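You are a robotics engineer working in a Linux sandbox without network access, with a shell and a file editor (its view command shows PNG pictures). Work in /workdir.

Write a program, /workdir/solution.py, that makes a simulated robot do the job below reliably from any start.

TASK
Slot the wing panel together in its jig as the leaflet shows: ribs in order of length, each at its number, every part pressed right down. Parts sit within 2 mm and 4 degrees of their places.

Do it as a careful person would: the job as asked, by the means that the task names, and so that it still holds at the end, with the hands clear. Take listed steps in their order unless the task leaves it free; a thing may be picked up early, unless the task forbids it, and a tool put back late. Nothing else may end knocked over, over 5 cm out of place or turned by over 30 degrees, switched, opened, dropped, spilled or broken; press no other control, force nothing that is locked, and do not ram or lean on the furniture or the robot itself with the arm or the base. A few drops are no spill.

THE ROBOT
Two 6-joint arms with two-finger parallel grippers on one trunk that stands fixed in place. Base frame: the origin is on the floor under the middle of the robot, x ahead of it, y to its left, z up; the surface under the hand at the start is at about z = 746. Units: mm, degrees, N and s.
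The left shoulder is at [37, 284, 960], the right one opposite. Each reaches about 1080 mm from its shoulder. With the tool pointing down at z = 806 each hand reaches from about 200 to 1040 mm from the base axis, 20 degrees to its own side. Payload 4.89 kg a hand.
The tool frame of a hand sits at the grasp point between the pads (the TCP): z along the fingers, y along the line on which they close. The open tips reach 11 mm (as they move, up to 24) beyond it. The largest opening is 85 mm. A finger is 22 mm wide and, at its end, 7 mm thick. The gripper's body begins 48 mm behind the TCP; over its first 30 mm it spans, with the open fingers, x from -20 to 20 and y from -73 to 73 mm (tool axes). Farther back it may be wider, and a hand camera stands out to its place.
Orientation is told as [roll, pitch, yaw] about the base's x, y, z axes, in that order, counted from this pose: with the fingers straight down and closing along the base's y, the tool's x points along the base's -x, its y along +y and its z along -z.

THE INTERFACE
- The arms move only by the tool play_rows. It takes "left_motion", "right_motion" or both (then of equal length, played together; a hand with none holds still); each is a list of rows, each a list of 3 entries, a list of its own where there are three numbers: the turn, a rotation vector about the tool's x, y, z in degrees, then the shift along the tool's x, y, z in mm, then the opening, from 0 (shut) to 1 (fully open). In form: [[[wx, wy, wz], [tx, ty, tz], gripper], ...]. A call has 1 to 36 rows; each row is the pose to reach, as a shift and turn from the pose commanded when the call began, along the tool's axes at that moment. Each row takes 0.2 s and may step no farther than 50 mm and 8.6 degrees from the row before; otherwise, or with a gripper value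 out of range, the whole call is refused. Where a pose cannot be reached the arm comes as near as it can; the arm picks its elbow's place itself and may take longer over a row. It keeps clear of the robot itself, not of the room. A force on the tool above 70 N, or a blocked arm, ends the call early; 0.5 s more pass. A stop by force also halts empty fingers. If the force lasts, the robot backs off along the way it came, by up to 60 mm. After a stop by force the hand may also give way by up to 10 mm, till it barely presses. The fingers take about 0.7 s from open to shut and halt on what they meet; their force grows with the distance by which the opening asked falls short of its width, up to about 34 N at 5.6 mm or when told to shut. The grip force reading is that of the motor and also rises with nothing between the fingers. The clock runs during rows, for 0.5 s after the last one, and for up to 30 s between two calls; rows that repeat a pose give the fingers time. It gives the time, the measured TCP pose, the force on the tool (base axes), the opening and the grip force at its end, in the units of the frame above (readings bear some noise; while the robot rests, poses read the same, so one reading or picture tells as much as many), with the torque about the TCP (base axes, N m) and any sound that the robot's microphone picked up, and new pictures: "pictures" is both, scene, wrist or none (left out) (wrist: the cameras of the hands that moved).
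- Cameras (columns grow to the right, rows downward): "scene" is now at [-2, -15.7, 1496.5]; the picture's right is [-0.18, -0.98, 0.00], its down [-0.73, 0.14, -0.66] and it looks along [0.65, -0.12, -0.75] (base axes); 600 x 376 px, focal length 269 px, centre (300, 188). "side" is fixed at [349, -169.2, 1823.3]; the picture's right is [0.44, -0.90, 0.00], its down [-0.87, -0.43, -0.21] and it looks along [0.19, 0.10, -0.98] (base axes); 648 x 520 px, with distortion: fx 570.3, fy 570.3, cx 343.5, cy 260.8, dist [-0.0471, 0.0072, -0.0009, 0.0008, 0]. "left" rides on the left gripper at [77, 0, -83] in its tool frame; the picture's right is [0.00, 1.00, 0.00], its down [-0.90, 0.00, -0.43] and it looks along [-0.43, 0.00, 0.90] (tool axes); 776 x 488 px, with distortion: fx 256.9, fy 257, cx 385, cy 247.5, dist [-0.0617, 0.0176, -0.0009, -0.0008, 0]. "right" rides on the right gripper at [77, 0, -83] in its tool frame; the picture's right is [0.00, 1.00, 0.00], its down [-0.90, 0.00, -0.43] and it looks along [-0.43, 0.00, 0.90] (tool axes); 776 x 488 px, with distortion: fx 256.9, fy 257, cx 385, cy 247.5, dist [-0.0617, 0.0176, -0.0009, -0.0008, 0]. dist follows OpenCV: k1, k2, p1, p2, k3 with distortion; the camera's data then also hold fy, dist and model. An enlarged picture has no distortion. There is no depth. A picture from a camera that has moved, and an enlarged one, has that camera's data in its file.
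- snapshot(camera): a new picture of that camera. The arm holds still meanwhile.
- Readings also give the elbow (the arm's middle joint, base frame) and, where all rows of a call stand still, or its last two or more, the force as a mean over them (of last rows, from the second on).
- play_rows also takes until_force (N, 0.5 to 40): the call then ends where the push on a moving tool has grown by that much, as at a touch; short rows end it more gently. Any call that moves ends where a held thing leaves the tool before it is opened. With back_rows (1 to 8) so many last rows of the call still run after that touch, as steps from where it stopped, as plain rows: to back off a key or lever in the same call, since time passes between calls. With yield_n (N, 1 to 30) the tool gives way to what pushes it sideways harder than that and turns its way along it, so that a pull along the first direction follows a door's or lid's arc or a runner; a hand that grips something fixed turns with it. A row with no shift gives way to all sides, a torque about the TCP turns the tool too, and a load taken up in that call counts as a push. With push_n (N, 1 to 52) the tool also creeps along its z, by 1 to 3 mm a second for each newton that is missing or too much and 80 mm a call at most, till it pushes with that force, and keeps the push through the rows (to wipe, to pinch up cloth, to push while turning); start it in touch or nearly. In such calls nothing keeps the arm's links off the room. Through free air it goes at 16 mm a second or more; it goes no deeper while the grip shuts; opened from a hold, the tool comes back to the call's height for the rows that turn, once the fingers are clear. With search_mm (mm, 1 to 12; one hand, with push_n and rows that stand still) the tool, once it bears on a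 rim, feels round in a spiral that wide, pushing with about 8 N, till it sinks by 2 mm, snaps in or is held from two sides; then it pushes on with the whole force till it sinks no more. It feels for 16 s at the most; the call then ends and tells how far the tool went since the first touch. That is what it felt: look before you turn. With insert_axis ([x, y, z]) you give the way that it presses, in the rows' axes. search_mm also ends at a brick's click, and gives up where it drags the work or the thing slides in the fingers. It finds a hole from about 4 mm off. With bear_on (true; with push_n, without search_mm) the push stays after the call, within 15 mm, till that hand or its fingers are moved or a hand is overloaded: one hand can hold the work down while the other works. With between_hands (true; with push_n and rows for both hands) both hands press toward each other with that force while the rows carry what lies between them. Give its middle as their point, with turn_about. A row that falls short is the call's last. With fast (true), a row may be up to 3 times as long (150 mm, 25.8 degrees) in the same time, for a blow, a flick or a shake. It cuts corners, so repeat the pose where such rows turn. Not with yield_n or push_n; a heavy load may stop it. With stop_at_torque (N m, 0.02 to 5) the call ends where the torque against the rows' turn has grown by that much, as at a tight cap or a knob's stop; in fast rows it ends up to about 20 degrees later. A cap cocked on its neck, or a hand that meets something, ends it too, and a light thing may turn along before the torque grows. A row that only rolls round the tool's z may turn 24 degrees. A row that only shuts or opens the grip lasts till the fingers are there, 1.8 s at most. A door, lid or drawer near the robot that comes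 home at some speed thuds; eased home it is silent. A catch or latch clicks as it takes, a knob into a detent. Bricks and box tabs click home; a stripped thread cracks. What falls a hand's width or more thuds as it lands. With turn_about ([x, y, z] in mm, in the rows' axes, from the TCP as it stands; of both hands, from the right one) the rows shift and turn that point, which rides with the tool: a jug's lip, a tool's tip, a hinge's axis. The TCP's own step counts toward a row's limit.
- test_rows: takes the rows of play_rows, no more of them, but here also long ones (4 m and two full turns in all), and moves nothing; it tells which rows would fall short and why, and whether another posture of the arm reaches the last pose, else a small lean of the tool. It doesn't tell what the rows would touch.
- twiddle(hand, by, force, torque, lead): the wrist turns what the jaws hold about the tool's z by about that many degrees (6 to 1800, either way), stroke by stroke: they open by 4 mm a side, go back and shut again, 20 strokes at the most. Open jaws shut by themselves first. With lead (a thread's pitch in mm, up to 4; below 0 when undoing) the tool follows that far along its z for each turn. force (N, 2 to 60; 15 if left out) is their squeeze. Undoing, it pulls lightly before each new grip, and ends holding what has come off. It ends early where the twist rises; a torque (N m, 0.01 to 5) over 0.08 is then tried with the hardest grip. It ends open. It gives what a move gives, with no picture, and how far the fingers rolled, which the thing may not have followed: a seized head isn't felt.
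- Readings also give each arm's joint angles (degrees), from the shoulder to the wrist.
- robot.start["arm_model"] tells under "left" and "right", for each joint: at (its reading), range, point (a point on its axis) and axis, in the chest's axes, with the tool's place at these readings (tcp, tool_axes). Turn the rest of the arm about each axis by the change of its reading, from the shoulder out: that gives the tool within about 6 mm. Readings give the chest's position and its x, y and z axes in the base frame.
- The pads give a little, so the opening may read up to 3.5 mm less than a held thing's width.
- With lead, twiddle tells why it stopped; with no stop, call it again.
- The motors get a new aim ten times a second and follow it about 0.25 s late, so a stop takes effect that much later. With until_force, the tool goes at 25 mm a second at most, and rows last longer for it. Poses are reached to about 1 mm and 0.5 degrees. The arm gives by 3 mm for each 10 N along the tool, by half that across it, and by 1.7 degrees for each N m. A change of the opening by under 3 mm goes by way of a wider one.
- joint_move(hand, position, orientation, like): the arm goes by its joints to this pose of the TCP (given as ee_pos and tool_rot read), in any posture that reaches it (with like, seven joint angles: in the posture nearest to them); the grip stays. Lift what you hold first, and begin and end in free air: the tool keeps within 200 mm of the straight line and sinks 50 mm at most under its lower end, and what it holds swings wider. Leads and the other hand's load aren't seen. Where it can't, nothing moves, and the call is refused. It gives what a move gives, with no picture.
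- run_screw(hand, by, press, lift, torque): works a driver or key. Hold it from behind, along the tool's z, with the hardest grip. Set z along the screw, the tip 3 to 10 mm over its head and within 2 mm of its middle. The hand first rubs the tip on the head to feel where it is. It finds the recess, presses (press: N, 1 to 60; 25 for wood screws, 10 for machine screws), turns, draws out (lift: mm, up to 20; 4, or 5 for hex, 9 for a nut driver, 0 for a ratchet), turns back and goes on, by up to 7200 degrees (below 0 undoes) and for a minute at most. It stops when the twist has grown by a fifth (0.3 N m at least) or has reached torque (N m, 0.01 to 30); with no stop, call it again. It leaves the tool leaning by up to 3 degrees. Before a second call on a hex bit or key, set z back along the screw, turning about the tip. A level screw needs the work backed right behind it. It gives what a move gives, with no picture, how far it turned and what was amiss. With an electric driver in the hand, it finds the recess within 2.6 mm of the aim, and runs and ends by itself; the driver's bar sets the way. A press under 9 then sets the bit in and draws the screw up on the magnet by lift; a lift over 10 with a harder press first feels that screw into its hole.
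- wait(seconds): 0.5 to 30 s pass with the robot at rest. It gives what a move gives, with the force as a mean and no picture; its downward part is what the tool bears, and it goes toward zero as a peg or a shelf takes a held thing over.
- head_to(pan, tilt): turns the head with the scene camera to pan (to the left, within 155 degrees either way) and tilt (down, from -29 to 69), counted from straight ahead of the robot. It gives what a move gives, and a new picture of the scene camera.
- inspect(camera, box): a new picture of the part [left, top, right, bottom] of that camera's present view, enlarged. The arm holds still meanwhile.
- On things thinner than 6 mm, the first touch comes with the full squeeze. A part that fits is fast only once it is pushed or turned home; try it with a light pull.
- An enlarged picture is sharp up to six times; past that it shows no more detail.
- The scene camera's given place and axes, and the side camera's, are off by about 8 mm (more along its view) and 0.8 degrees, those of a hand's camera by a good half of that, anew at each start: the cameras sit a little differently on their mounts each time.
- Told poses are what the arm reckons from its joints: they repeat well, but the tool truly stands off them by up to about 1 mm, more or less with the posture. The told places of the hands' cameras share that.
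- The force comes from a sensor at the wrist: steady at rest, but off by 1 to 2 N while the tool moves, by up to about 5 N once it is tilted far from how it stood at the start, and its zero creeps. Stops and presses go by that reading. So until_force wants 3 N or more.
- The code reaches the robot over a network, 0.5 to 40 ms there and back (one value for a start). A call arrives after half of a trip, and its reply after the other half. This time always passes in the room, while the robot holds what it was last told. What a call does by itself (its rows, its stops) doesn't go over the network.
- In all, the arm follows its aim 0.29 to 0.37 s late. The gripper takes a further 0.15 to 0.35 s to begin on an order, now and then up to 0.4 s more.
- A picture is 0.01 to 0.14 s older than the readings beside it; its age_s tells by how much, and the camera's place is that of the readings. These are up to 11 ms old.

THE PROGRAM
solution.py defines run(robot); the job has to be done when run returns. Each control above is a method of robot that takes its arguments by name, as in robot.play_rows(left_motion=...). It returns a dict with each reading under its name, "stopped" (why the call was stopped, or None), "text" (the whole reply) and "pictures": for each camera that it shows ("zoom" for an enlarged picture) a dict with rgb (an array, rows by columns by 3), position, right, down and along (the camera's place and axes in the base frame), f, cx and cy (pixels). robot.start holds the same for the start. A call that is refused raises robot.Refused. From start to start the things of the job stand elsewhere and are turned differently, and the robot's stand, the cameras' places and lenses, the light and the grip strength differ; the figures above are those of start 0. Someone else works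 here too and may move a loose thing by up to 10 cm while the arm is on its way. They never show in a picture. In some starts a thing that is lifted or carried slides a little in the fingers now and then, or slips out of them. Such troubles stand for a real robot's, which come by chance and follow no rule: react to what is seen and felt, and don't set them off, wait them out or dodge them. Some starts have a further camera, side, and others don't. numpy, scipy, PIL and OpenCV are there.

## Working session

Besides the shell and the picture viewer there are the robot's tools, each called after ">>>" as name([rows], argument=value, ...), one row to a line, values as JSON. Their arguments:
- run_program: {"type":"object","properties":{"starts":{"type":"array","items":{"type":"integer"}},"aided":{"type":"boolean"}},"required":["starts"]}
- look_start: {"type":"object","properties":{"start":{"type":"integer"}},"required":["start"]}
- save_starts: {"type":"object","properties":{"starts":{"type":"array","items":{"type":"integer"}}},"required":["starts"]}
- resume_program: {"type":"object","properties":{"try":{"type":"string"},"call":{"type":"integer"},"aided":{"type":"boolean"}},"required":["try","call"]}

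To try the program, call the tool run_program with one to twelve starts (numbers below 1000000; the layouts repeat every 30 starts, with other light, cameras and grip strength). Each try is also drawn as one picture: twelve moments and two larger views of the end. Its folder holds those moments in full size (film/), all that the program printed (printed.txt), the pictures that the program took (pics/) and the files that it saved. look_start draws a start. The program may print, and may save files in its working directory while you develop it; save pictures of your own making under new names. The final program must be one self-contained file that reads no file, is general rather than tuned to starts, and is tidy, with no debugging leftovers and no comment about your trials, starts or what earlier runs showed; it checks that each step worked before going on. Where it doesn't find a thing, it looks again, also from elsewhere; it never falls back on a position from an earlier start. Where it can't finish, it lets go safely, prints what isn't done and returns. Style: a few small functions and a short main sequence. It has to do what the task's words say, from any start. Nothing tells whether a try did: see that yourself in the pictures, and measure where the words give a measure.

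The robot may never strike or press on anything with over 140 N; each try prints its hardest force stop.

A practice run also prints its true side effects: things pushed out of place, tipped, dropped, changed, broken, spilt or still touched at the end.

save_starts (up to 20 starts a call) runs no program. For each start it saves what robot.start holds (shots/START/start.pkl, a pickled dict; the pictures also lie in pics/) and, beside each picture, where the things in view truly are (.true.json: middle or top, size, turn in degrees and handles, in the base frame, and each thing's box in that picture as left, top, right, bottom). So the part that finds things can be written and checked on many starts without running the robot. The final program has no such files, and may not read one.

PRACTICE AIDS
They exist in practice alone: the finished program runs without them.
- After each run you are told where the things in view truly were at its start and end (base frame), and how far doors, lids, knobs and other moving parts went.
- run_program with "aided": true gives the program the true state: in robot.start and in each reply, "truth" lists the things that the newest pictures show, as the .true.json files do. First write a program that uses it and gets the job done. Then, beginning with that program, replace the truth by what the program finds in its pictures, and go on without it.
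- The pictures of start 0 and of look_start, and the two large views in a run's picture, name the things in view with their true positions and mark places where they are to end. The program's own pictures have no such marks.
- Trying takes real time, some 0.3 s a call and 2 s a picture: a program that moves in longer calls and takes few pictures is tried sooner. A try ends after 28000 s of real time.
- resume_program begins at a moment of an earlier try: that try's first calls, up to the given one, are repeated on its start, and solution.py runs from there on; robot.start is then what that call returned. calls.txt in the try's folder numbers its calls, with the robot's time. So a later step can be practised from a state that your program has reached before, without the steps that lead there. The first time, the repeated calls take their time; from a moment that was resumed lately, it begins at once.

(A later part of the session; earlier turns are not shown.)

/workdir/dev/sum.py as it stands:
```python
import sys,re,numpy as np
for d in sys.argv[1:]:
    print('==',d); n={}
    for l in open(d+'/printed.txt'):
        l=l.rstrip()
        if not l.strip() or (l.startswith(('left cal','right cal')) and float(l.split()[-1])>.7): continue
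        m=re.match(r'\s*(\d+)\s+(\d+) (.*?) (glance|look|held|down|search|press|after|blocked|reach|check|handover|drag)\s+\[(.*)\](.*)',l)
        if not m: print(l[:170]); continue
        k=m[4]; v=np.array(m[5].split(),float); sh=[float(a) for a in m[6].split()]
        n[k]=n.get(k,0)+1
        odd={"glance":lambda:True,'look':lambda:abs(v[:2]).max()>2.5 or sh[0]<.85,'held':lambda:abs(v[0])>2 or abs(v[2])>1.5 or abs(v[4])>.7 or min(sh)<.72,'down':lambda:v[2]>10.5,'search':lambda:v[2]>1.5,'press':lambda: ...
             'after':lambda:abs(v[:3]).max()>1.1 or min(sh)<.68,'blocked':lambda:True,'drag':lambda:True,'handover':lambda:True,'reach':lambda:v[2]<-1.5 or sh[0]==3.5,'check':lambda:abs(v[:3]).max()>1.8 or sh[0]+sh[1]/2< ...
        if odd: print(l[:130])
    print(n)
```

>>> run_program(starts=[74,83,248,266,237,239,259,220], aided=true)

```text
start 74: the program ran to its end; ended at 781 s after 386 calls; force stops 0; side effects: none; picture: runs/042_start74/film.png
truly, at the start (base frame, mm): wing rib middle [709.0, 263.0, 766.0], turned -90.0 degrees; wing rib middle [691.0, 236.0, 764.0], turned -90.0 degrees; wing rib middle [722.0, 209.0, 767.0], turned -90.0 degrees; wing rib middle [700.0, 182.0, 765.0], turned -90.0 degrees; wing rib middle [686.0, 155.0, 763.0], turned -90.0 degrees; wing rib middle [713.0, 128.0, 766.0], turned -90.0 degrees; wing rib middle [695.0, 101.0, 764.0], turned -90.0 degrees; wing rib middle [717.0, 74.0, 767.0], turned -90.0 degrees; wing rib middle [704.0, 47.0, 765.0], turned -90.0 degrees; main spar middle [760.0, -412.0, 761.0], turned 0.0 degrees; rear spar middle [663.0, -207.0, 758.0], turned 164.0 degrees; top spar middle [760.0, -474.0, 762.0], turned 0.0 degrees; leading edge strip middle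 [760.0, -507.0, 758.0], turned 0.0 degrees; trailing edge strip middle [760.0, -546.0, 756.0], turned 0.0 degrees; yellow video lead middle [686.0, 369.0, 743.0]; yellow video plug middle [779.0, 345.0, 746.0], turned -90.0 degrees
truly, at the end (base frame, mm): wing rib middle [713.0, -142.0, 765.0], turned -90.0 degrees; wing rib middle [695.0, -294.0, 764.0], turned -90.0 degrees; wing rib middle [726.0, -28.0, 767.0], turned -90.0 degrees; wing rib middle [704.0, -218.0, 765.0], turned -90.0 degrees; wing rib middle [690.0, -332.0, 763.0], turned -90.0 degrees; wing rib middle [717.0, -104.0, 766.0], turned -90.0 degrees; wing rib middle [699.0, -256.0, 764.0], turned -90.0 degrees; wing rib middle [722.0, -66.0, 767.0], turned -90.0 degrees; wing rib middle [708.0, -180.0, 765.0], turned -90.0 degrees; main spar middle [664.0, -180.0, 761.0], turned 90.0 degrees; rear spar middle [710.0, -180.0, 758.0], turned -90.0 degrees; top spar middle [687.0, -180.0, 773.0], turned -90.0 degrees; leading edge strip middle [634.0, -180.0, 759.0], turned -90.0 degrees; trailing edge strip middle [784.0, -180.0, 756.0], turned -103.0 degrees; red power lead middle [658.0, 525.0, 742.0]; yellow video lead middle [686.0, 369.0, 743.0]

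start 83: the program ran to its end; ended at 1018 s after 448 calls; force stops 0; side effects: none; picture: runs/042_start83/film.png
truly, at the start (base frame, mm): wing rib middle [659.0, 463.0, 766.0], turned -90.0 degrees; wing rib middle [641.0, 436.0, 764.0], turned -90.0 degrees; wing rib middle [672.0, 409.0, 767.0], turned -90.0 degrees; wing rib middle [650.0, 382.0, 765.0], turned -90.0 degrees; wing rib middle [636.0, 355.0, 763.0], turned -90.0 degrees; wing rib middle [683.0, 328.0, 766.0], turned -91.0 degrees; wing rib middle [645.0, 301.0, 764.0], turned -90.0 degrees; wing rib middle [668.0, 274.0, 767.0], turned -90.0 degrees; wing rib middle [654.0, 247.0, 765.0], turned -90.0 degrees; main spar middle [710.0, -212.0, 761.0], turned 0.0 degrees; rear spar middle [710.0, -243.0, 758.0], turned 0.0 degrees; top spar middle [710.0, -274.0, 762.0], turned 0.0 degrees; leading edge strip middle [710.0, -307.0, 758.0], turned 0.0 degrees; trailing edge strip middle [710.0, -346.0, 756.0], turned 0.0 degrees; yellow video lead middle [636.0, 569.0, 743.0]; yellow video plug middle [729.0, 545.0, 746.0], turned -90.0 degrees
truly, at the end (base frame, mm): wing rib middle [659.0, 463.0, 766.0], turned -90.0 degrees; wing rib middle [641.0, 436.0, 764.0], turned -90.0 degrees; wing rib middle [676.0, 172.0, 767.0], turned -90.0 degrees; wing rib middle [650.0, 382.0, 765.0], turned -90.0 degrees; wing rib middle [636.0, 355.0, 763.0], turned -90.0 degrees; wing rib middle [683.0, 328.0, 766.0], turned -91.0 degrees; wing rib middle [645.0, 301.0, 764.0], turned -90.0 degrees; wing rib middle [488.0, -18.0, 755.0], turned -180.0 degrees; wing rib middle [654.0, 247.0, 765.0], turned -90.0 degrees; main spar middle [614.0, 20.0, 761.0], turned -90.0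 degrees; rear spar middle [660.0, 20.0, 758.0], turned -90.0 degrees; top spar middle [710.0, -274.0, 762.0], turned 0.0 degrees; leading edge strip middle [593.0, 20.0, 761.0], turned -86.0 degrees; trailing edge strip middle [735.0, 19.0, 758.0], turned -103.0 degrees; yellow video lead middle [636.0, 569.0, 743.0]; red power lead middle [608.0, 725.0, 742.0]

start 248: the program ran to its end; ended at 673 s after 342 calls; force stops 0; side effects: none; picture: runs/042_start248/film.png
truly, at the start (base frame, mm): wing rib middle [609.0, 413.0, 766.0], turned -90.0 degrees; wing rib middle [591.0, 386.0, 764.0], turned -90.0 degrees; wing rib middle [622.0, 359.0, 767.0], turned -90.0 degrees; wing rib middle [600.0, 332.0, 765.0], turned -90.0 degrees; wing rib middle [586.0, 305.0, 763.0], turned -90.0 degrees; wing rib middle [613.0, 278.0, 766.0], turned -90.0 degrees; wing rib middle [595.0, 251.0, 764.0], turned -90.0 degrees; wing rib middle [618.0, 224.0, 767.0], turned -90.0 degrees; wing rib middle [604.0, 197.0, 765.0], turned -90.0 degrees; main spar middle [660.0, -262.0, 761.0], turned 0.0 degrees; rear spar middle [601.0, -470.0, 746.0], turned 177.0 degrees; top spar middle [660.0, -324.0, 762.0], turned 0.0 degrees; leading edge strip middle [660.0, -357.0, 758.0], turned 0.0 degrees; trailing edge strip middle [660.0, -396.0, 756.0], turned 0.0 degrees; yellow video plug middle [679.0, 495.0, 746.0], turned -90.0 degrees; yellow video lead middle [586.0, 519.0, 743.0]
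truly, at the end (base frame, mm): wing rib middle [612.0, 8.0, 765.0], turned -90.0 degrees; wing rib middle [594.0, -144.0, 764.0], turned -90.0 degrees; wing rib middle [626.0, 122.0, 767.0], turned -90.0 degrees; wing rib middle [603.0, -68.0, 765.0], turned -90.0 degrees; wing rib middle [590.0, -182.0, 763.0], turned -90.0 degrees; wing rib middle [617.0, 46.0, 766.0], turned -90.0 degrees; wing rib middle [599.0, -106.0, 764.0], turned -90.0 degrees; wing rib middle [621.0, 84.0, 767.0], turned -90.0 degrees; wing rib middle [608.0, -30.0, 765.0], turned -90.0 degrees; main spar middle [564.0, -30.0, 761.0], turned 90.0 degrees; rear spar middle [610.0, -30.0, 758.0], turned 90.0 degrees; top spar middle [586.0, -30.0, 773.0], turned -90.0 degrees; leading edge strip middle [535.0, -30.0, 758.0], turned -90.0 degrees; trailing edge strip middle [684.0, -31.0, 756.0], turned -103.0 degrees; yellow video lead middle [586.0, 519.0, 743.0]; red power lead middle [558.0, 675.0, 742.0]

start 266: the program ran to its end; ended at 678 s after 349 calls; force stops 0; side effects: none; picture: runs/042_start266/film.png
truly, at the start (base frame, mm): wing rib middle [659.0, 413.0, 766.0], turned -90.0 degrees; wing rib middle [641.0, 386.0, 764.0], turned -90.0 degrees; wing rib middle [672.0, 359.0, 767.0], turned -90.0 degrees; wing rib middle [650.0, 332.0, 765.0], turned -90.0 degrees; wing rib middle [636.0, 305.0, 763.0], turned -90.0 degrees; wing rib middle [663.0, 278.0, 766.0], turned -90.0 degrees; wing rib middle [645.0, 251.0, 764.0], turned -90.0 degrees; wing rib middle [668.0, 224.0, 767.0], turned -90.0 degrees; wing rib middle [654.0, 197.0, 765.0], turned -90.0 degrees; main spar middle [710.0, -262.0, 761.0], turned 0.0 degrees; rear spar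 middle [677.0, -186.0, 758.0], turned -3.0 degrees; top spar middle [710.0, -324.0, 762.0], turned 0.0 degrees; leading edge strip middle [772.0, -471.0, 746.0], turned -5.0 degrees; trailing edge strip middle [710.0, -396.0, 756.0], turned 0.0 degrees; yellow video lead middle [636.0, 519.0, 743.0]; yellow video plug middle [729.0, 495.0, 746.0], turned -90.0 degrees
truly, at the end (base frame, mm): wing rib middle [663.0, 8.0, 765.0], turned -90.0 degrees; wing rib middle [644.0, -144.0, 764.0], turned -90.0 degrees; wing rib middle [676.0, 122.0, 767.0], turned -90.0 degrees; wing rib middle [653.0, -68.0, 765.0], turned -90.0 degrees; wing rib middle [640.0, -182.0, 763.0], turned -90.0 degrees; wing rib middle [667.0, 46.0, 766.0], turned -90.0 degrees; wing rib middle [649.0, -106.0, 764.0], turned -90.0 degrees; wing rib middle [672.0, 84.0, 767.0], turned -90.0 degrees; wing rib middle [658.0, -30.0, 765.0], turned -90.0 degrees; main spar middle [614.0, -30.0, 761.0], turned 90.0 degrees; rear spar middle [660.0, -30.0, 758.0], turned 90.0 degrees; top spar middle [636.0, -30.0, 773.0], turned -90.0 degrees; leading edge strip middle [585.0, -31.0, 758.0], turned -90.0 degrees; trailing edge strip middle [734.0, -30.0, 756.0], turned -103.0 degrees; yellow video lead middle [636.0, 519.0, 743.0]; red power lead middle [608.0, 675.0, 742.0]

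start 237: the program ran to its end; ended at 931 s after 452 calls; force stops 0; side effects: none; picture: runs/042_start237/film.png
truly, at the start (base frame, mm): wing rib middle [609.0, 413.0, 766.0], turned -90.0 degrees; wing rib middle [591.0, 386.0, 764.0], turned -90.0 degrees; wing rib middle [622.0, 359.0, 767.0], turned -90.0 degrees; wing rib middle [600.0, 332.0, 765.0], turned -90.0 degrees; wing rib middle [586.0, 305.0, 763.0], turned -90.0 degrees; wing rib middle [613.0, 278.0, 766.0], turned -90.0 degrees; wing rib middle [595.0, 251.0, 764.0], turned -90.0 degrees; wing rib middle [618.0, 224.0, 767.0], turned -90.0 degrees; wing rib middle [604.0, 197.0, 765.0], turned -90.0 degrees; main spar middle [660.0, -262.0, 761.0], turned 0.0 degrees; rear spar middle [589.0, -78.0, 758.0], turned 155.0 degrees; top spar middle [655.0, -235.0, 750.0], turned 0.0 degrees; leading edge strip middle [718.0, -481.0, 746.0], turned 10.0 degrees; trailing edge strip middle [660.0, -396.0, 756.0], turned 0.0 degrees; leaflet middle [884.0, 51.0, 873.0], turned -87.0 degrees; trim film roll middle [965.0, -390.0, 762.0], turned -78.0 degrees
truly, at the end (base frame, mm): wing rib middle [613.0, 8.0, 765.0], turned -90.0 degrees; wing rib middle [595.0, -144.0, 764.0], turned -90.0 degrees; wing rib middle [626.0, 122.0, 767.0], turned -90.0 degrees; wing rib middle [604.0, -68.0, 765.0], turned -90.0 degrees; wing rib middle [590.0, -182.0, 763.0], turned -89.0 degrees; wing rib middle [617.0, 46.0, 766.0], turned -90.0 degrees; wing rib middle [599.0, -106.0, 764.0], turned -90.0 degrees; wing rib middle [621.0, 84.0, 767.0], turned -90.0 degrees; wing rib middle [608.0, -30.0, 765.0], turned -90.0 degrees; main spar middle [564.0, -30.0, 761.0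], turned 90.0 degrees; rear spar middle [610.0, -30.0, 758.0], turned -90.0 degrees; top spar middle [655.0, -235.0, 750.0], turned 0.0 degrees; leading edge strip middle [535.0, -31.0, 758.0], turned -90.0 degrees; trailing edge strip middle [684.0, -30.0, 756.0], turned -103.0 degrees; yellow video lead middle [586.0, 519.0, 743.0]; red power lead middle [558.0, 675.0, 742.0]

start 239: the program ran to its end; ended at 671 s after 345 calls; force stops 0; side effects: none; picture: runs/042_start239/film.png
truly, at the start (base frame, mm): wing rib middle [709.0, 363.0, 766.0], turned -90.0 degrees; wing rib middle [691.0, 336.0, 764.0], turned -90.0 degrees; wing rib middle [722.0, 309.0, 767.0], turned -90.0 degrees; wing rib middle [700.0, 282.0, 765.0], turned -90.0 degrees; wing rib middle [686.0, 255.0, 763.0], turned -90.0 degrees; wing rib middle [713.0, 228.0, 766.0], turned -90.0 degrees; wing rib middle [695.0, 201.0, 764.0], turned -90.0 degrees; wing rib middle [718.0, 174.0, 767.0], turned -90.0 degrees; wing rib middle [704.0, 147.0, 765.0], turned -90.0 degrees; main spar middle [760.0, -312.0, 761.0], turned 0.0 degrees; rear spar middle [708.0, -88.0, 758.0], turned 137.0 degrees; top spar middle [760.0, -374.0, 762.0], turned 0.0 degrees; leading edge strip middle [760.0, -407.0, 758.0], turned 0.0 degrees; trailing edge strip middle [760.0, -446.0, 756.0], turned 0.0 degrees; yellow video lead middle [686.0, 469.0, 743.0]; yellow video plug middle [779.0, 445.0, 746.0], turned -90.0 degrees
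truly, at the end (base frame, mm): wing rib middle [713.0, -42.0, 765.0], turned -90.0 degrees; wing rib middle [695.0, -194.0, 764.0], turned -89.0 degrees; wing rib middle [726.0, 72.0, 767.0], turned -90.0 degrees; wing rib middle [704.0, -118.0, 765.0], turned -89.0 degrees; wing rib middle [690.0, -232.0, 763.0], turned -89.0 degrees; wing rib middle [717.0, -4.0, 766.0], turned -89.0 degrees; wing rib middle [699.0, -156.0, 764.0], turned -89.0 degrees; wing rib middle [722.0, 34.0, 767.0], turned -90.0 degrees; wing rib middle [708.0, -80.0, 765.0], turned -89.0 degrees; main spar middle [664.0, -80.0, 761.0], turned 90.0 degrees; rear spar middle [710.0, -80.0, 758.0], turned -90.0 degrees; top spar middle [686.0, -80.0, 773.0], turned -90.0 degrees; leading edge strip middle [635.0, -80.0, 758.0], turned -90.0 degrees; trailing edge strip middle [784.0, -81.0, 756.0], turned -103.0 degrees; red power lead middle [658.0, 625.0, 742.0]; yellow video lead middle [686.0, 469.0, 743.0]

start 259: the program ran to its end; ended at 730 s after 373 calls; force stops 0; side effects: none; picture: runs/042_start259/film.png
truly, at the start (base frame, mm): wing rib middle [659.0, 413.0, 766.0], turned -90.0 degrees; wing rib middle [641.0, 386.0, 764.0], turned -90.0 degrees; wing rib middle [672.0, 359.0, 767.0], turned -90.0 degrees; wing rib middle [650.0, 332.0, 765.0], turned -90.0 degrees; wing rib middle [636.0, 305.0, 763.0], turned -90.0 degrees; wing rib middle [663.0, 278.0, 766.0], turned -90.0 degrees; wing rib middle [645.0, 251.0, 764.0], turned -90.0 degrees; wing rib middle [668.0, 224.0, 767.0], turned -90.0 degrees; wing rib middle [654.0, 197.0, 765.0], turned -90.0 degrees; main spar middle [710.0, -262.0, 761.0], turned 0.0 degrees; rear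 spar middle [685.0, -103.0, 758.0], turned -171.0 degrees; top spar middle [710.0, -324.0, 762.0], turned 0.0 degrees; leading edge strip middle [796.0, -465.0, 746.0], turned -172.0 degrees; trailing edge strip middle [710.0, -396.0, 756.0], turned 0.0 degrees; yellow video plug middle [729.0, 495.0, 746.0], turned -90.0 degrees; yellow video lead middle [636.0, 519.0, 743.0]
truly, at the end (base frame, mm): wing rib middle [662.0, 8.0, 765.0], turned -90.0 degrees; wing rib middle [645.0, -144.0, 764.0], turned -90.0 degrees; wing rib middle [675.0, 122.0, 767.0], turned -90.0 degrees; wing rib middle [653.0, -68.0, 765.0], turned -90.0 degrees; wing rib middle [640.0, -182.0, 763.0], turned -90.0 degrees; wing rib middle [667.0, 46.0, 766.0], turned -90.0 degrees; wing rib middle [649.0, -106.0, 764.0], turned -90.0 degrees; wing rib middle [671.0, 84.0, 767.0], turned -90.0 degrees; wing rib middle [658.0, -30.0, 765.0], turned -90.0 degrees; main spar middle [614.0, -30.0, 761.0], turned -90.0 degrees; rear spar middle [660.0, -30.0, 758.0], turned 90.0 degrees; top spar middle [636.0, -29.0, 773.0], turned -90.0 degrees; leading edge strip middle [585.0, -30.0, 758.0], turned -90.0 degrees; trailing edge strip middle [734.0, -31.0, 756.0], turned -103.0 degrees; yellow video lead middle [636.0, 519.0, 743.0]; red power lead middle [608.0, 675.0, 742.0]

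start 220: the program ran to its end; ended at 695 s after 363 calls; force stops 0; side effects: none; picture: runs/042_start220/film.png
truly, at the start (base frame, mm): wing rib middle [609.0, 413.0, 766.0], turned -90.0 degrees; wing rib middle [591.0, 386.0, 764.0], turned -90.0 degrees; wing rib middle [622.0, 359.0, 767.0], turned -90.0 degrees; wing rib middle [600.0, 332.0, 765.0], turned -90.0 degrees; wing rib middle [586.0, 305.0, 763.0], turned -90.0 degrees; wing rib middle [613.0, 278.0, 766.0], turned -90.0 degrees; wing rib middle [595.0, 251.0, 764.0], turned -90.0 degrees; wing rib middle [618.0, 224.0, 767.0], turned -90.0 degrees; wing rib middle [604.0, 197.0, 765.0], turned -90.0 degrees; main spar middle [660.0, -262.0, 761.0], turned 0.0 degrees; rear spar middle [593.0, -50.0, 758.0], turned 12.0 degrees; top spar middle [640.0, -324.0, 762.0], turned 0.0 degrees; leading edge strip middle [660.0, -357.0, 758.0], turned 0.0 degrees; trailing edge strip middle [660.0, -396.0, 756.0], turned 0.0 degrees; yellow video lead middle [586.0, 519.0, 743.0]; yellow video plug middle [679.0, 495.0, 746.0], turned -90.0 degrees
truly, at the end (base frame, mm): wing rib middle [613.0, 8.0, 765.0], turned -90.0 degrees; wing rib middle [595.0, -144.0, 764.0], turned -90.0 degrees; wing rib middle [626.0, 122.0, 767.0], turned -90.0 degrees; wing rib middle [604.0, -68.0, 765.0], turned -90.0 degrees; wing rib middle [590.0, -182.0, 763.0], turned -90.0 degrees; wing rib middle [617.0, 46.0, 766.0], turned -90.0 degrees; wing rib middle [599.0, -106.0, 764.0], turned -90.0 degrees; wing rib middle [622.0, 84.0, 767.0], turned -90.0 degrees; wing rib middle [608.0, -30.0, 765.0], turned -90.0 degrees; main spar middle [564.0, -30.0, 761.0], turned -90.0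 degrees; rear spar middle [610.0, -30.0, 758.0], turned 90.0 degrees; top spar middle [587.0, -30.0, 773.0], turned -90.0 degrees; leading edge strip middle [535.0, -30.0, 758.0], turned -90.0 degrees; trailing edge strip middle [684.0, -31.0, 756.0], turned -103.0 degrees; yellow video lead middle [586.0, 519.0, 743.0]; red power lead middle [558.0, 675.0, 742.0]
```

```bash
cd /workdir; python dev/sum.py runs/042_start83 runs/042_start237
```

```text
== runs/042_start83Traceback (most recent call last):
  File "/workdir/dev/sum.py", line 6, in <module>
    if not l.strip() or (l.startswith(('left cal','right cal')) and float(l.split()[-1])>.7): continue
                                                                    ~~~~~^^^^^^^^^^^^^^^
ValueError: could not convert string to float: ']'
```

```bash
cd /workdir; python dev/sum.py runs/042_start74 runs/042_start248 runs/042_start266 runs/042_start239 runs/042_start259 runs/042_start220
```

```text
== runs/042_start74Traceback (most recent call last):
  File "/workdir/dev/sum.py", line 6, in <module>
    if not l.strip() or (l.startswith(('left cal','right cal')) and float(l.split()[-1])>.7): continue
                                                                    ~~~~~^^^^^^^^^^^^^^^
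ValueError: could not convert string to float: '0.01]'
```

```bash
cd /workdir; sed -i "s/ or (l.startswith(('left cal','right cal')) and float(l.split()\[-1\])>.7)//" dev/sum.py; python dev/sum.py runs/042_start83 runs/042_start237
```

```text
== runs/042_start83
right cal [589.9   20.46 751.99] 0.02 [-0.61  0.75 -1.97] [-0.02  1.26  0.02] [0.   0.   0.63 0.63 0.  ]
left cal [588.36  19.32 751.28] 0.08 [-2.31  3.39 -6.56] [ 0.16 -0.35  0.05] [0.   0.57 0.57 0.   0.  ]
  38   104 leading edge glance    [-0.1  -1.88  0.26 -1.87  0.04  0.09] 0.91 1.00
  FOUND rear spar 1.75 [ 120.21 -263.04    0.  ] [ 0.    0.   -0.12] [ 120.   -263.51    0.01] (0, [752.0, 765.0])
  FOUND leading edge 2.04 [ 119.75 -320.77    6.26] [92.05 -0.14  0.04] [ 119.97 -327.51    0.01] (0, [752.0, 764.0])
   ways [1.42, 1.21]
   ways [1.45, 1.27]
   ways [1.32, 1.2, 0.93, 1.12, 1.11, 1.4, 0.92, 1.4]
  83   173 leading edge look      [   0.51    5.43    5.13   -0.29 -118.61  135.12] 0.90 1.00
  86   178 leading edge reach     [ 0.41 -0.57 -1.53  0.2  -0.04  0.17] 3.50 11.07 62.00
  92   189 leading edge held      [ -0.01  -0.35  11.49 174.     0.32  -0.4 ] 0.91 0.00
   ways [0.59, 0.71, 0.91, 0.76, 0.8, 0.61, 0.61, 0.69]
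Looking again: the leading edge has to be taken anew
TROUBLE 92 real 599
 113   233 leading edge check     [ 0.5  -0.29  2.25  5.44  0.1  -0.04] 0.82 0.82
   ways [1.45, 0.98, 1.4, 1.03, 1.19, 1.2, 1.25, 1.1]
   ways [1.46, 0.84, 0.88, 1.22, 0.87, 0.68, 0.88, 0.94]
   ways [1.49, 0.74, 0.94, 0.82]
 175   341 rib 1 after            [ 0.72  0.    0.69 -0.3   0.4   0.12] 0.92 0.64
 191   365 rib 2 down             [-0.02 -0.66 11.34  0.15  0.25 -0.15]
 192   382 rib 2 search           [1.67 1.28 4.64 0.05 0.45 0.25]
 194   392 rib 2 search           [ 1.72  0.97  4.85 -0.66  0.54  1.34]
 197   394 rib 2 held             [-0.55 -0.32  1.   -0.    2.78 -0.24] 0.91 0.96
 200   403 rib 2 search           [ 1.61  0.    7.59 -0.06  0.43  0.4 ]
 202   409 rib 2 search           [ 1.63  0.65  7.19 -0.35 -0.57  0.48]
 208   419 rib 2 search           [ 1.54  0.19  7.71 -0.06  0.61  0.68]
 210   426 rib 2 search           [ 1.45  0.54  7.31 -0.55  0.01  0.65]
 216   436 rib 2 search           [ 1.51  0.03  6.17 -0.06  0.38  0.52]
 218   443 rib 2 search           [ 1.37  0.53  5.57 -0.65 -0.13  0.88]
 221   444 rib 2 held             [-0.26  0.27  0.18  0.2   3.11 -0.08] 0.94 0.93
Looking again: the rib 2 does not go into its slots
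TROUBLE 221 real 1058
 241   481 leading edge check     [-0.2   0.95 -2.15 -0.29 -0.56  0.33] 0.50 0.57
 241   481 trailing edge check    [ 0.48  0.58  2.    0.89 -0.16  0.02] 0.56 0.77
 241   481 rib 2 check            [ 2.06 -1.53  0.12 -0.77  0.08  0.1 ] 0.89 0.75
   ways [1.42, 0.65, 0.52, 0.6, 0.49]
 259   520 rib 2 search           [ 1.64  1.07  7.72 -0.3   0.39 -0.02]
 261   538 rib 2 search           [ 1.57  0.56  6.   -0.6  -0.02  1.08]
 269   551 rib 2 search           [ 2.18  0.78  7.63 -0.2   0.16 -0.25]
 271   569 rib 2 search           [ 2.23  0.27  6.14 -0.1   0.26 -1.35]
 277   591 rib 2 search           [ 0.47 -1.    6.32  0.3  -0.08  0.7 ]
 279   598 rib 2 search           [ 1.31  0.72  6.14 -0.5   0.42 -0.1 ]
 282   599 rib 2 held             [-2.98 -0.14  1.52 -0.44  3.37  0.09] 0.91 0.91
 285   613 rib 2 search           [-0.59 -0.25  6.81  0.14 -0.01  1.21]
 287   620 rib 2 search           [-0.54  0.67  6.5  -0.45 -0.11  1.08]
 290   621 rib 2 held             [ 2.07  0.08  0.63  0.1   2.06 -0.2 ] 0.92 0.96
Looking again: the rib 2 does not go into its slots
TROUBLE 290 real 1384
 310   658 rear spar check        [-0.28  2.69  2.18 -2.77 -0.53 -0.84] 0.49 0.47
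 313   665 rear spar after        [ 0.12  0.4   0.59 -0.15 -0.1  -0.34] 0.94 0.53
 313   665 leading edge check     [-0.31  0.51 -2.27 -6.97 -0.71  0.05] 0.55 0.56
 315   667 leading edge after     [ 0.67 -0.35 -1.69 -0.4  -0.31  0.3 ] 0.59 0.69
 315   667 trailing edge check    [-0.11 -0.35  1.7  -3.14 -0.05 -0.07] 0.45 0.52
 315   667 rib 2 check            [ 1.26  2.09 -0.11  2.92 -0.89 -0.59] 0.82 0.72
   ways [1.41, 0.99, 1.39, 0.55, 0.51]
 331   702 rib 2 search           [ 1.67  0.35  7.59 -0.59 -0.67  1.58]
 333   720 rib 2 search           [ 2.11  0.08  6.49 -0.4  -0.56  0.89]
 336   722 rib 2 held             [ 0.2   0.16  1.02  0.05  1.3  -0.  ] 0.91 0.78
 341   734 rib 2 search           [ 1.55 -0.01  6.91 -0.15  0.45 -0.31]
 343   753 rib 2 search           [ 2.2  -0.39  4.31  0.14  0.35  1.79]
 346   754 rib 2 held             [-1.14 -0.04  1.31  0.1   2.99 -0.04] 0.95 0.86
 351   766 rib 2 search           [ 1.33 -0.25  5.94 -0.05  0.94  0.14]
 353   785 rib 2 search           [ 1.74  0.52  4.34 -0.26  0.73  1.42]
 356   786 rib 2 held             [-0.28 -0.28  1.46 -0.2   2.18 -0.16] 0.91 0.91
 361   798 rib 2 search           [ 2.07 -0.27  7.46  0.24  0.52  0.63]
 363   805 rib 2 search           [ 2.43  0.48  7.07 -0.65  0.02  0.52]
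Looking again: the rib 2 does not go into its slots
TROUBLE 366 real 1734
 386   842 rear spar check        [-0.1   2.13  2.26  0.29  0.39 -0.88] 0.62 0.53
 389   850 rear spar after        [ 0.04  0.4   1.24 -0.15  0.04 -0.23] 0.93 0.47
 389   850 leading edge check     [ 0.43  0.08 -2.21 -8.93 -0.55 -0.35] 0.60 0.58
 391   852 leading edge after     [ 1.03 -0.35 -1.89 -0.4  -0.37  0.37] 0.60 0.62
 391   852 trailing edge check    [ 0.23  0.75  2.2   0.23 -0.02 -0.08] 0.58 0.69
   ways [1.42, 0.66, 0.71, 0.6, 0.58]
 409   891 rib 2 search           [ 1.72  0.7   7.6  -0.4   0.66 -0.19]
 411   910 rib 2 search           [ 1.43 -0.41  6.29 -0.3   0.46 -1.09]
 414   911 rib 2 held             [ 0.11  0.11  1.51 -0.05  1.11  0.18] 0.91 0.86
 419   922 rib 2 search           [ 1.27  0.24  7.26 -0.25  0.56 -0.41]
 421   940 rib 2 search           [ 1.63  0.49  4.34 -0.35 -0.14 -0.62]
 424   942 rib 2 held             [-0.91 -0.08  1.33  0.09  4.25 -0.25] 0.93 1.00
 427   951 rib 2 search           [ 1.49  0.19  7.66 -0.27  0.71  0.02]
 429   957 rib 2 search           [ 1.59  0.49  7.45 -0.67 -0.29  0.07]
 437   981 rib 2 search           [ 0.87  0.11  6.05  0.47 -0.05 -0.98]
 439   999 rib 2 search           [ 1.27 -0.46  5.26 -0.43  0.16  0.82]
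 442  1000 rib 2 held             [-0.84  0.08  1.9   0.25  3.56 -0.22] 0.84 0.91
Looking again: the rib 2 does not go into its slots
TROUBLE 442 real 2085
Not in place: rib 2, rib 3, rib 4, rib 5, rib 6, rib 7, rib 8, rib 9, top spar
real 2112 in calls with/without pictures [(134, 212), (314, 1508)]
{'glance': 1, 'look': 20, 'reach': 10, 'held': 26, 'down': 37, 'press': 5, 'after': 9, 'check': 56, 'search': 33}
== runs/042_start237
right cal [538.73 -30.18 752.03] 0.01 [ -2.97   5.13 -12.6 ] [ 0.38 -0.08  0.23] [0.   0.   0.62 0.62 0.  ]
left cal [539.7  -30.42 751.34] 0.12 [-2.43 -3.19  4.51] [ 0.07  0.24 -0.03] [0.01 0.01 0.48 0.48 0.  ]
  38   103 leading edge glance    [  -0.07   -3.39    0.59   -0.03  -18.68 -178.5 ] 1.00 1.00
  40   106 top spar glance        [ 4.86 -4.06  0.19  2.94  0.   -0.37] 0.65 0.56
  FOUND main spar 1.75 [ 120.43 -231.98    0.  ] [ 0.  0. -0.] [ 121.22 -231.85   -0.03] (0, [752.0, 770.0])
  FOUND leading edge 1.67 [ 178.1  -445.12   -8.28] [ -78.11    0.41 -169.63] [ 179.17 -450.86  -12.03] (0, [740.0, 752.0])
  FOUND top spar 1.34 [ -38.64 -520.55   -7.84] [-94.06  -0.63  -1.45] [ 116.23 -204.85  -12.03] (0, [740.0, 760.0])
   ways [1.35, 1.19]
   ways [1.31, 1.16, 1.32, 1.08, 0.93, 0.97, 1.19, 0.9, 1.04, 0.93]
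   ways [1.41, 1.27]
   ways [1.09, 1.39, 1.16, 1.45, 1.28, 1.33, 1.04, 1.21]
  97   203 leading edge look      [ -0.46  -7.99   6.28 -98.99   0.31  -0.35] 0.95 1.00
 100   208 leading edge reach     [ 0.22  0.42 -0.78 -0.    0.   -0.24] 3.50 10.59 62.00
 106   220 leading edge held      [ -0.01   0.33  11.97 176.87  -0.49  -0.41] 0.90 0.00
   ways [0.54, 0.8, 0.9, 0.72, 0.77, 0.66, 0.56, 0.69]
Looking again: the leading edge has to be taken anew
TROUBLE 106 real 661
   ways [1.46, 1.17, 1.42, 1.13, 1.2, 1.15, 1.34, 1.36]
   ways [1.49, 0.67, 1.12, 1.2, 1.02, 1.13, 1.08, 1.1]
   ways [1.46, 0.81, 0.87, 1.0]
 285   557 rib 6 held             [ 0.12 -0.48 -0.14 -0.25  1.04  0.12] 0.77 1.00
   ways [0.84, 0.81, 0.7, 0.76, 0.68, 0.36, 0.44, 0.53, 0.52, 0.86]
 359   690 top spar look          [ 3.32  2.94  0.16  6.03  0.08 -0.27] 0.64 0.42
Looking again: the top spar is no longer where it was
TROUBLE 359 real 1399
 373   712 trailing edge check    [-0.64 -0.31  0.86 -1.25 -0.16  0.19] 0.38 0.55
  LOST top spar
 387   748 trailing edge check    [-0.61 -0.85  0.56 -2.79 -0.11  0.14] 0.39 0.53
 389   780 top spar glance        [-0.21 -3.29  0.06 -7.75 -0.07  0.07] 0.67 0.68
  FOUND top spar 1.43 [ -26.05 -521.48  -13.42] [  94.     -0.27 -178.67] [ 116.23 -204.85  -12.03] (0, [740.0, 760.0])
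   ways [0.75, 0.74, 0.76, 0.82, 0.7, 0.5, 0.48, 0.58, 0.79, 0.55]
 393   784 top spar look          [  3.71  -0.62   0.91 -11.79   0.13  -0.34] 0.63 0.25
Looking again: the top spar is no longer where it was
TROUBLE 393 real 1551
 407   804 trailing edge check    [-0.65 -0.79  0.92 -2.4  -0.06  0.14] 0.42 0.49
 409   822 top spar glance        [-3.51  3.53  0.14  5.87  0.05  0.05] 0.66 0.62
  FOUND top spar 1.32 [ -51.51 -521.4   -15.13] [-91.96  -0.38  -1.52] [ 116.23 -204.85  -12.03] (0, [740.0, 760.0])
   ways [0.62, 0.59, 0.75, 0.64, 0.88, 0.37, 0.47, 0.52, 0.46, 0.66]
 413   827 top spar look          [ 2.41 -0.23  0.91 11.34 -0.03  0.16] 0.63 0.17
Looking again: the top spar is no longer where it was
TROUBLE 413 real 1614
 428   851 trailing edge check    [-0.19 -0.    1.34 -1.09 -0.14  0.1 ] 0.48 0.51
 430   870 top spar glance        [-0.24  1.96  0.02  6.79  0.13  0.08] 0.66 0.26
  LOST top spar
 444   889 trailing edge check    [-0.42 -0.2   1.18 -0.86 -0.16  0.15] 0.44 0.56
 446   921 top spar glance        [ -5.49  -0.36  -0.16 -10.19  -0.1   -0.3 ] 0.65 0.71
  FOUND top spar 1.42 [ -58.78 -520.97  -10.2 ] [  94.52    0.2  -178.58] [ 116.23 -204.85  -12.03] (0, [740.0, 760.0])
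   ways [0.74, 0.88, 0.62, 0.88, 0.58, 0.46, 0.45, 0.62, 0.77, 0.55]
 450   926 top spar look          [ 2.66 -0.9   0.23 -0.83 -0.01 -0.08] 0.62 0.45
Looking again: the top spar is no longer where it was
TROUBLE 450 real 1758
Not in place: top spar
real 1761 in calls with/without pictures [(149, 229), (303, 1027)]
{'glance': 6, 'look': 34, 'reach': 15, 'held': 14, 'down': 13, 'press': 13, 'after': 13, 'check': 79, 'search': 6}
```

```bash
cd /workdir; python dev/sum.py runs/042_start74 runs/042_start248 runs/042_start266 runs/042_start239 runs/042_start259 runs/042_start220 | cut -c1-150
```

```text
== runs/042_start74
right cal [ 639.82 -179.5   752.52] 0.01 [-0.84  4.25  9.97] [ 0.1   0.14 -0.34] [0.   0.   0.52 0.52 0.01]
left cal [ 640.5  -180.93  751.83] -0.0 [-3.45 -1.29  1.83] [-0.03  0.53  0.21] [0.   0.44 0.44 0.44 0.01]
   ways [1.42, 1.23]
   ways [1.23, 1.08, 1.11, 0.93, 0.99, 0.89, 1.11, 1.17, 1.0, 0.96]
  72   166 rear spar look         [-0.09 -0.    0.37 -0.47  0.03  0.15] 0.83 0.79
   ways [1.43, 1.21]
   ways [1.45, 0.71, 0.99, 1.22, 1.1, 1.23, 1.03, 1.2]
   ways [1.44, 0.97, 0.84, 0.97]
 146   319 rib 1 search           [ 1.35 -0.81  5.54 -0.15 -0.15 -0.04]
 148   338 rib 1 search           [ 1.02 -1.01  5.04  0.25 -0.24  0.96]
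 151   339 rib 1 held             [-0.77 -0.11  1.99 -0.05  3.46 -0.31] 0.99 0.82
   [167 t=364.4] stopped in row 4 (left hand): the held thing left the tool; the commanded pose is now the measured one []
DROP at [ 42.14 253.79  44.6 ] from [ 42.08 253.83   0.  ] opening 0.0
Looking again: the rib 2 slipped out of the fingers
TROUBLE 168 real 799
 183   390 trailing edge check    [-0.49 -0.   -0.12 -0.41  0.02 -0.  ] 0.44 0.58
  FOUND rib 2 1.96 [ 41.96 254.24   0.  ] [0.   0.   0.01] [ 41.63 253.49  -0.52] (0, [752.0, 781.0])
   ways [1.42, 1.41, 1.43, 0.74, 0.48]
 304   618 rib 7 after            [ 0.34  0.3  -0.41  0.    1.37  0.03] 0.66 0.88
 316   643 rib 8 held             [ 0.54  0.27 -2.15 -0.    1.21  0.2 ] 0.71 0.87
 325   661 rib 8 after            [ 0.21 -0.08  0.04  0.05  1.31 -0.07] 0.65 0.81
 337   686 rib 9 held             [ 0.24  0.21 -1.81 -0.25 -0.04  0.24] 0.81 0.85
   ways [1.46, 1.22]
 369   743 top spar after         [ 0.65 -0.47  1.11 -0.3  -0.12  0.12] 0.96 0.87
 385   773 trailing edge check    [-0.24 -0.58 -0.33 -1.31 -0.01  0.13] 0.41 0.59
The wing panel is together.
real 1460 in calls with/without pictures [(111, 173), (275, 970)]
{'look': 32, 'reach': 16, 'held': 15, 'down': 16, 'press': 14, 'after': 14, 'search': 9, 'check': 27}
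== runs/042_start248
right cal [539.58 -30.31 752.4 ] -0.01 [-4.71  0.17 -4.88] [ 0.15  0.04 -0.46] [0.   0.   0.63 0.63 0.  ]
left cal [540.6  -30.52 751.93] 0.02 [-1.02  2.3  -2.  ] [-0.19 -0.31 -0.07] [0.   0.   0.57 0.57 0.  ]
   ways [1.42, 1.26]
   ways [1.42, 1.2]
   ways [1.49, 0.79, 1.08, 1.16, 1.05, 1.1, 0.92, 1.06]
   ways [1.5, 0.62, 0.75, 0.89]
 174   352 rib 3 search           [ 0.85  0.25  5.64 -0.2  -0.03  0.7 ]
 275   536 rib 8 held             [-0.49 -0.52 -1.76 -0.3   0.63  0.12] 0.78 0.82
   ways [1.49, 1.26]
The wing panel is together.
real 1268 in calls with/without pictures [(96, 151), (246, 857)]
{'look': 28, 'reach': 14, 'held': 14, 'down': 15, 'press': 14, 'after': 14, 'search': 8, 'check': 14}
== runs/042_start266
right cal [590.81 -30.05 752.24] 0.19 [-5.8  -5.32  4.58] [-0.17 -0.13  0.05] [0.55 0.55 0.   0.   0.01]
left cal [589.61 -30.78 752.  ] 0.06 [ 4.52  2.25 -4.12] [-0.11 -0.23  0.15] [0.   0.   0.58 0.58 0.  ]
  41   108 rear spar reach        [-0.1  -0.12 -3.96 -0.   -0.1  -0.05] 5.00 4.00 -76.00
   ways [1.44, 1.27]
   ways [1.36, 1.36, 1.36, 1.0, 1.01, 1.03, 1.1, 1.27, 0.97, 1.05]
   ways [1.37, 1.21]
 102   233 leading edge held      [ 2.31 -0.41  1.28 -0.2  -0.    0.4 ] 0.99 1.00
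   ways [1.49, 0.81, 0.76, 1.13, 0.94, 1.17, 0.83, 1.02]
 124   272 trailing edge held     [ 2.4  -0.32  0.6   0.15  0.03  0.12] 1.00 1.00
   ways [1.5, 0.74, 0.78, 0.88]
 292   569 rib 8 after            [ 0.6  -0.35  0.46  0.   -0.47 -0.16] 0.81 0.66
   ways [1.47, 1.16]
The wing panel is together.
real 1227 in calls with/without pictures [(99, 156), (250, 820)]
{'look': 30, 'reach': 15, 'held': 14, 'down': 14, 'search': 7, 'press': 14, 'after': 14, 'check': 14}
== runs/042_start239
right cal [640.12 -80.44 751.08] -0.0 [-2.26  7.56  3.92] [ 0.32 -0.09  0.23] [0.01 0.01 0.45 0.45 0.01]
left cal [639.44 -79.72 752.65] 0.02 [ 1.39 -5.72 -4.83] [ 0.18  0.45 -0.4 ] [0.  0.  0.5 0.5 0. ]
   ways [1.47, 1.27]
   ways [1.3, 1.31, 1.13, 1.26, 0.98, 1.27, 1.28, 1.1, 0.97, 0.94]
   ways [1.38, 1.24]
   ways [1.43, 0.64, 0.89, 1.3, 0.98, 1.12, 0.69, 1.1]
   ways [1.49, 0.8, 0.8, 0.84]
 268   508 rib 7 after            [ 0.61 -0.32  1.03 -0.05 -0.51 -0.17] 0.87 0.65
   ways [1.46, 1.19]
The wing panel is together.
real 1228 in calls with/without pictures [(99, 155), (246, 792)]
{'look': 30, 'reach': 15, 'held': 14, 'down': 14, 'press': 14, 'after': 14, 'search': 5, 'check': 14}
== runs/042_start259
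right cal [588.71 -29.41 751.93] -0.26 [ 7.47 -2.48 -0.48] [-0.03 -0.32 -0.12] [0.  0.  0.5 0.5 0. ]
left cal [589.95 -30.14 751.46] -0.13 [ 2.42 -1.99  2.26] [ 0.15 -0.15 -0.01] [0.   0.44 0.44 0.01 0.01]
  38   101 leading edge glance    [ 0.42 -0.25  2.89 13.74  0.49  0.07] 0.75 1.00
  FOUND leading edge 1.68 [ 208.53 -435.26   -2.62] [172.16  -0.33   8.49] [ 209.24 -434.66  -11.93] (0, [740.0, 752.0])
   ways [1.41, 1.23]
   ways [1.29, 1.17, 1.3, 0.98, 0.96, 1.04, 0.97, 1.13, 0.98, 1.01]
   ways [1.43, 1.27]
   ways [1.23, 1.12, 1.39, 1.24, 1.2, 1.03, 1.17, 1.26]
   ways [1.41, 0.72, 0.77, 1.3, 1.07, 1.3, 1.07, 1.14]
   ways [1.45, 0.86, 0.84, 0.9]
 151   295 rib 1 after            [0.46 0.2  1.29 0.35 0.29 0.08] 0.91 0.80
 214   425 rib 4 after            [0.67 0.01 1.7  0.2  0.   0.09] 0.92 1.00
 226   444 rib 5 held             [-0.12 -0.75  1.64 -0.05 -0.04 -0.04] 0.84 0.92
 246   492 rib 6 held             [-0.19 -0.68  1.61  0.05  0.22 -0.  ] 0.81 0.99
 255   510 rib 6 after            [ 0.33 -0.41  1.43  0.15 -0.06 -0.11] 0.85 1.00
 297   595 rib 8 after            [ 0.04 -0.35  1.66  0.05 -0.51 -0.04] 0.80 0.41
Looking again: the rib 8 is not down in its place
TROUBLE 297 real 1283
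 312   619 rib 1 check            [-0.58 -0.86 -2.04 -2.55 -0.44  0.48] 0.76 0.57
 312   619 rib 4 check            [-0.78 -0.02 -2.36 -0.95  0.19  0.4 ] 0.90 0.61
 312   619 rib 6 check            [-0.46  0.51 -2.11 -0.27  0.01  0.77] 0.79 0.58
 315   630 rib 8 after            [-0.23  0.08  1.16 -0.    0.15  0.27] 0.70 0.56
 327   653 rib 9 held             [-0.45 -0.36  1.85 -0.    0.05  0.04] 0.74 0.83
 335   663 rib 9 after            [-0.   -0.15  1.43  0.15  0.   -0.04] 0.84 0.62
   ways [1.47, 1.21]
 371   721 rib 4 check            [-0.41  0.47 -1.9  -0.14  0.21  0.29] 0.86 0.65
The wing panel is together.
real 1484 in calls with/without pictures [(109, 169), (264, 966)]
{'glance': 1, 'look': 30, 'reach': 15, 'held': 14, 'down': 14, 'press': 14, 'after': 15, 'search': 8, 'check': 28}
== runs/042_start220
right cal [540.65 -30.32 752.24] 0.15 [  0.35  -1.06 -11.02] [ 0.05  0.51 -0.29] [0.   0.   0.64 0.64 0.  ]
left cal [538.62 -30.02 751.67] 0.01 [-7.87 -0.47 10.93] [-0.45 -0.21  0.07] [0.   0.   0.35 0.35 0.  ]
  FOUND leading edge 1.76 [ 119.84 -325.04    0.  ] [0.   0.   0.01] [ 118.51 -326.98   -0.24] (0, [752.0, 764.0])
   ways [1.44, 1.25]
   ways [1.2, 1.17, 1.1, 0.83, 0.96, 0.79, 1.16, 1.07, 1.05, 0.9]
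  71   161 rear spar look         [ 0.95 -2.3   0.23 -6.81  0.02  0.19] 0.79 0.83
   ways [1.35, 1.14]
  93   200 leading edge look      [ 0.   -1.28  0.    0.    0.    0.  ] 0.66 1.00
   ways [0.69, 1.19, 0.99, 0.85, 1.4, 1.06, 0.85, 0.95]
   ways [1.44, 0.75, 0.93, 1.21, 1.18, 1.32, 0.84, 1.1]
   ways [1.48, 0.68, 0.86, 0.95]
 150   317 rib 1 search           [-0.62 -0.32  7.07  0.3   0.28 -0.34]
 152   325 rib 1 search           [ 1.1  -0.83  6.78  0.7   0.78  0.46]
 155   326 rib 1 held             [-1.55 -0.1   0.17 -0.35  2.28 -0.22] 0.89 0.58
 176   375 rib 2 held             [-0.39 -0.16 -0.88 -0.25  2.5   0.12] 0.92 0.80
 284   547 rib 7 after            [ 0.09 -0.3   0.09  0.05  0.    0.16] 0.92 0.60
 296   570 rib 8 held             [-0.67 -0.24 -2.11 -0.15  0.7  -0.18] 0.76 0.62
 305   590 rib 8 after            [ 0.3  -0.33 -0.32  0.05 -0.2   0.12] 0.81 0.66
   ways [1.5, 1.23]
The wing panel is together.
real 1345 in calls with/without pictures [(103, 161), (260, 844)]
{'look': 30, 'reach': 15, 'held': 16, 'down': 16, 'press': 14, 'after': 14, 'search': 4, 'check': 14}
```

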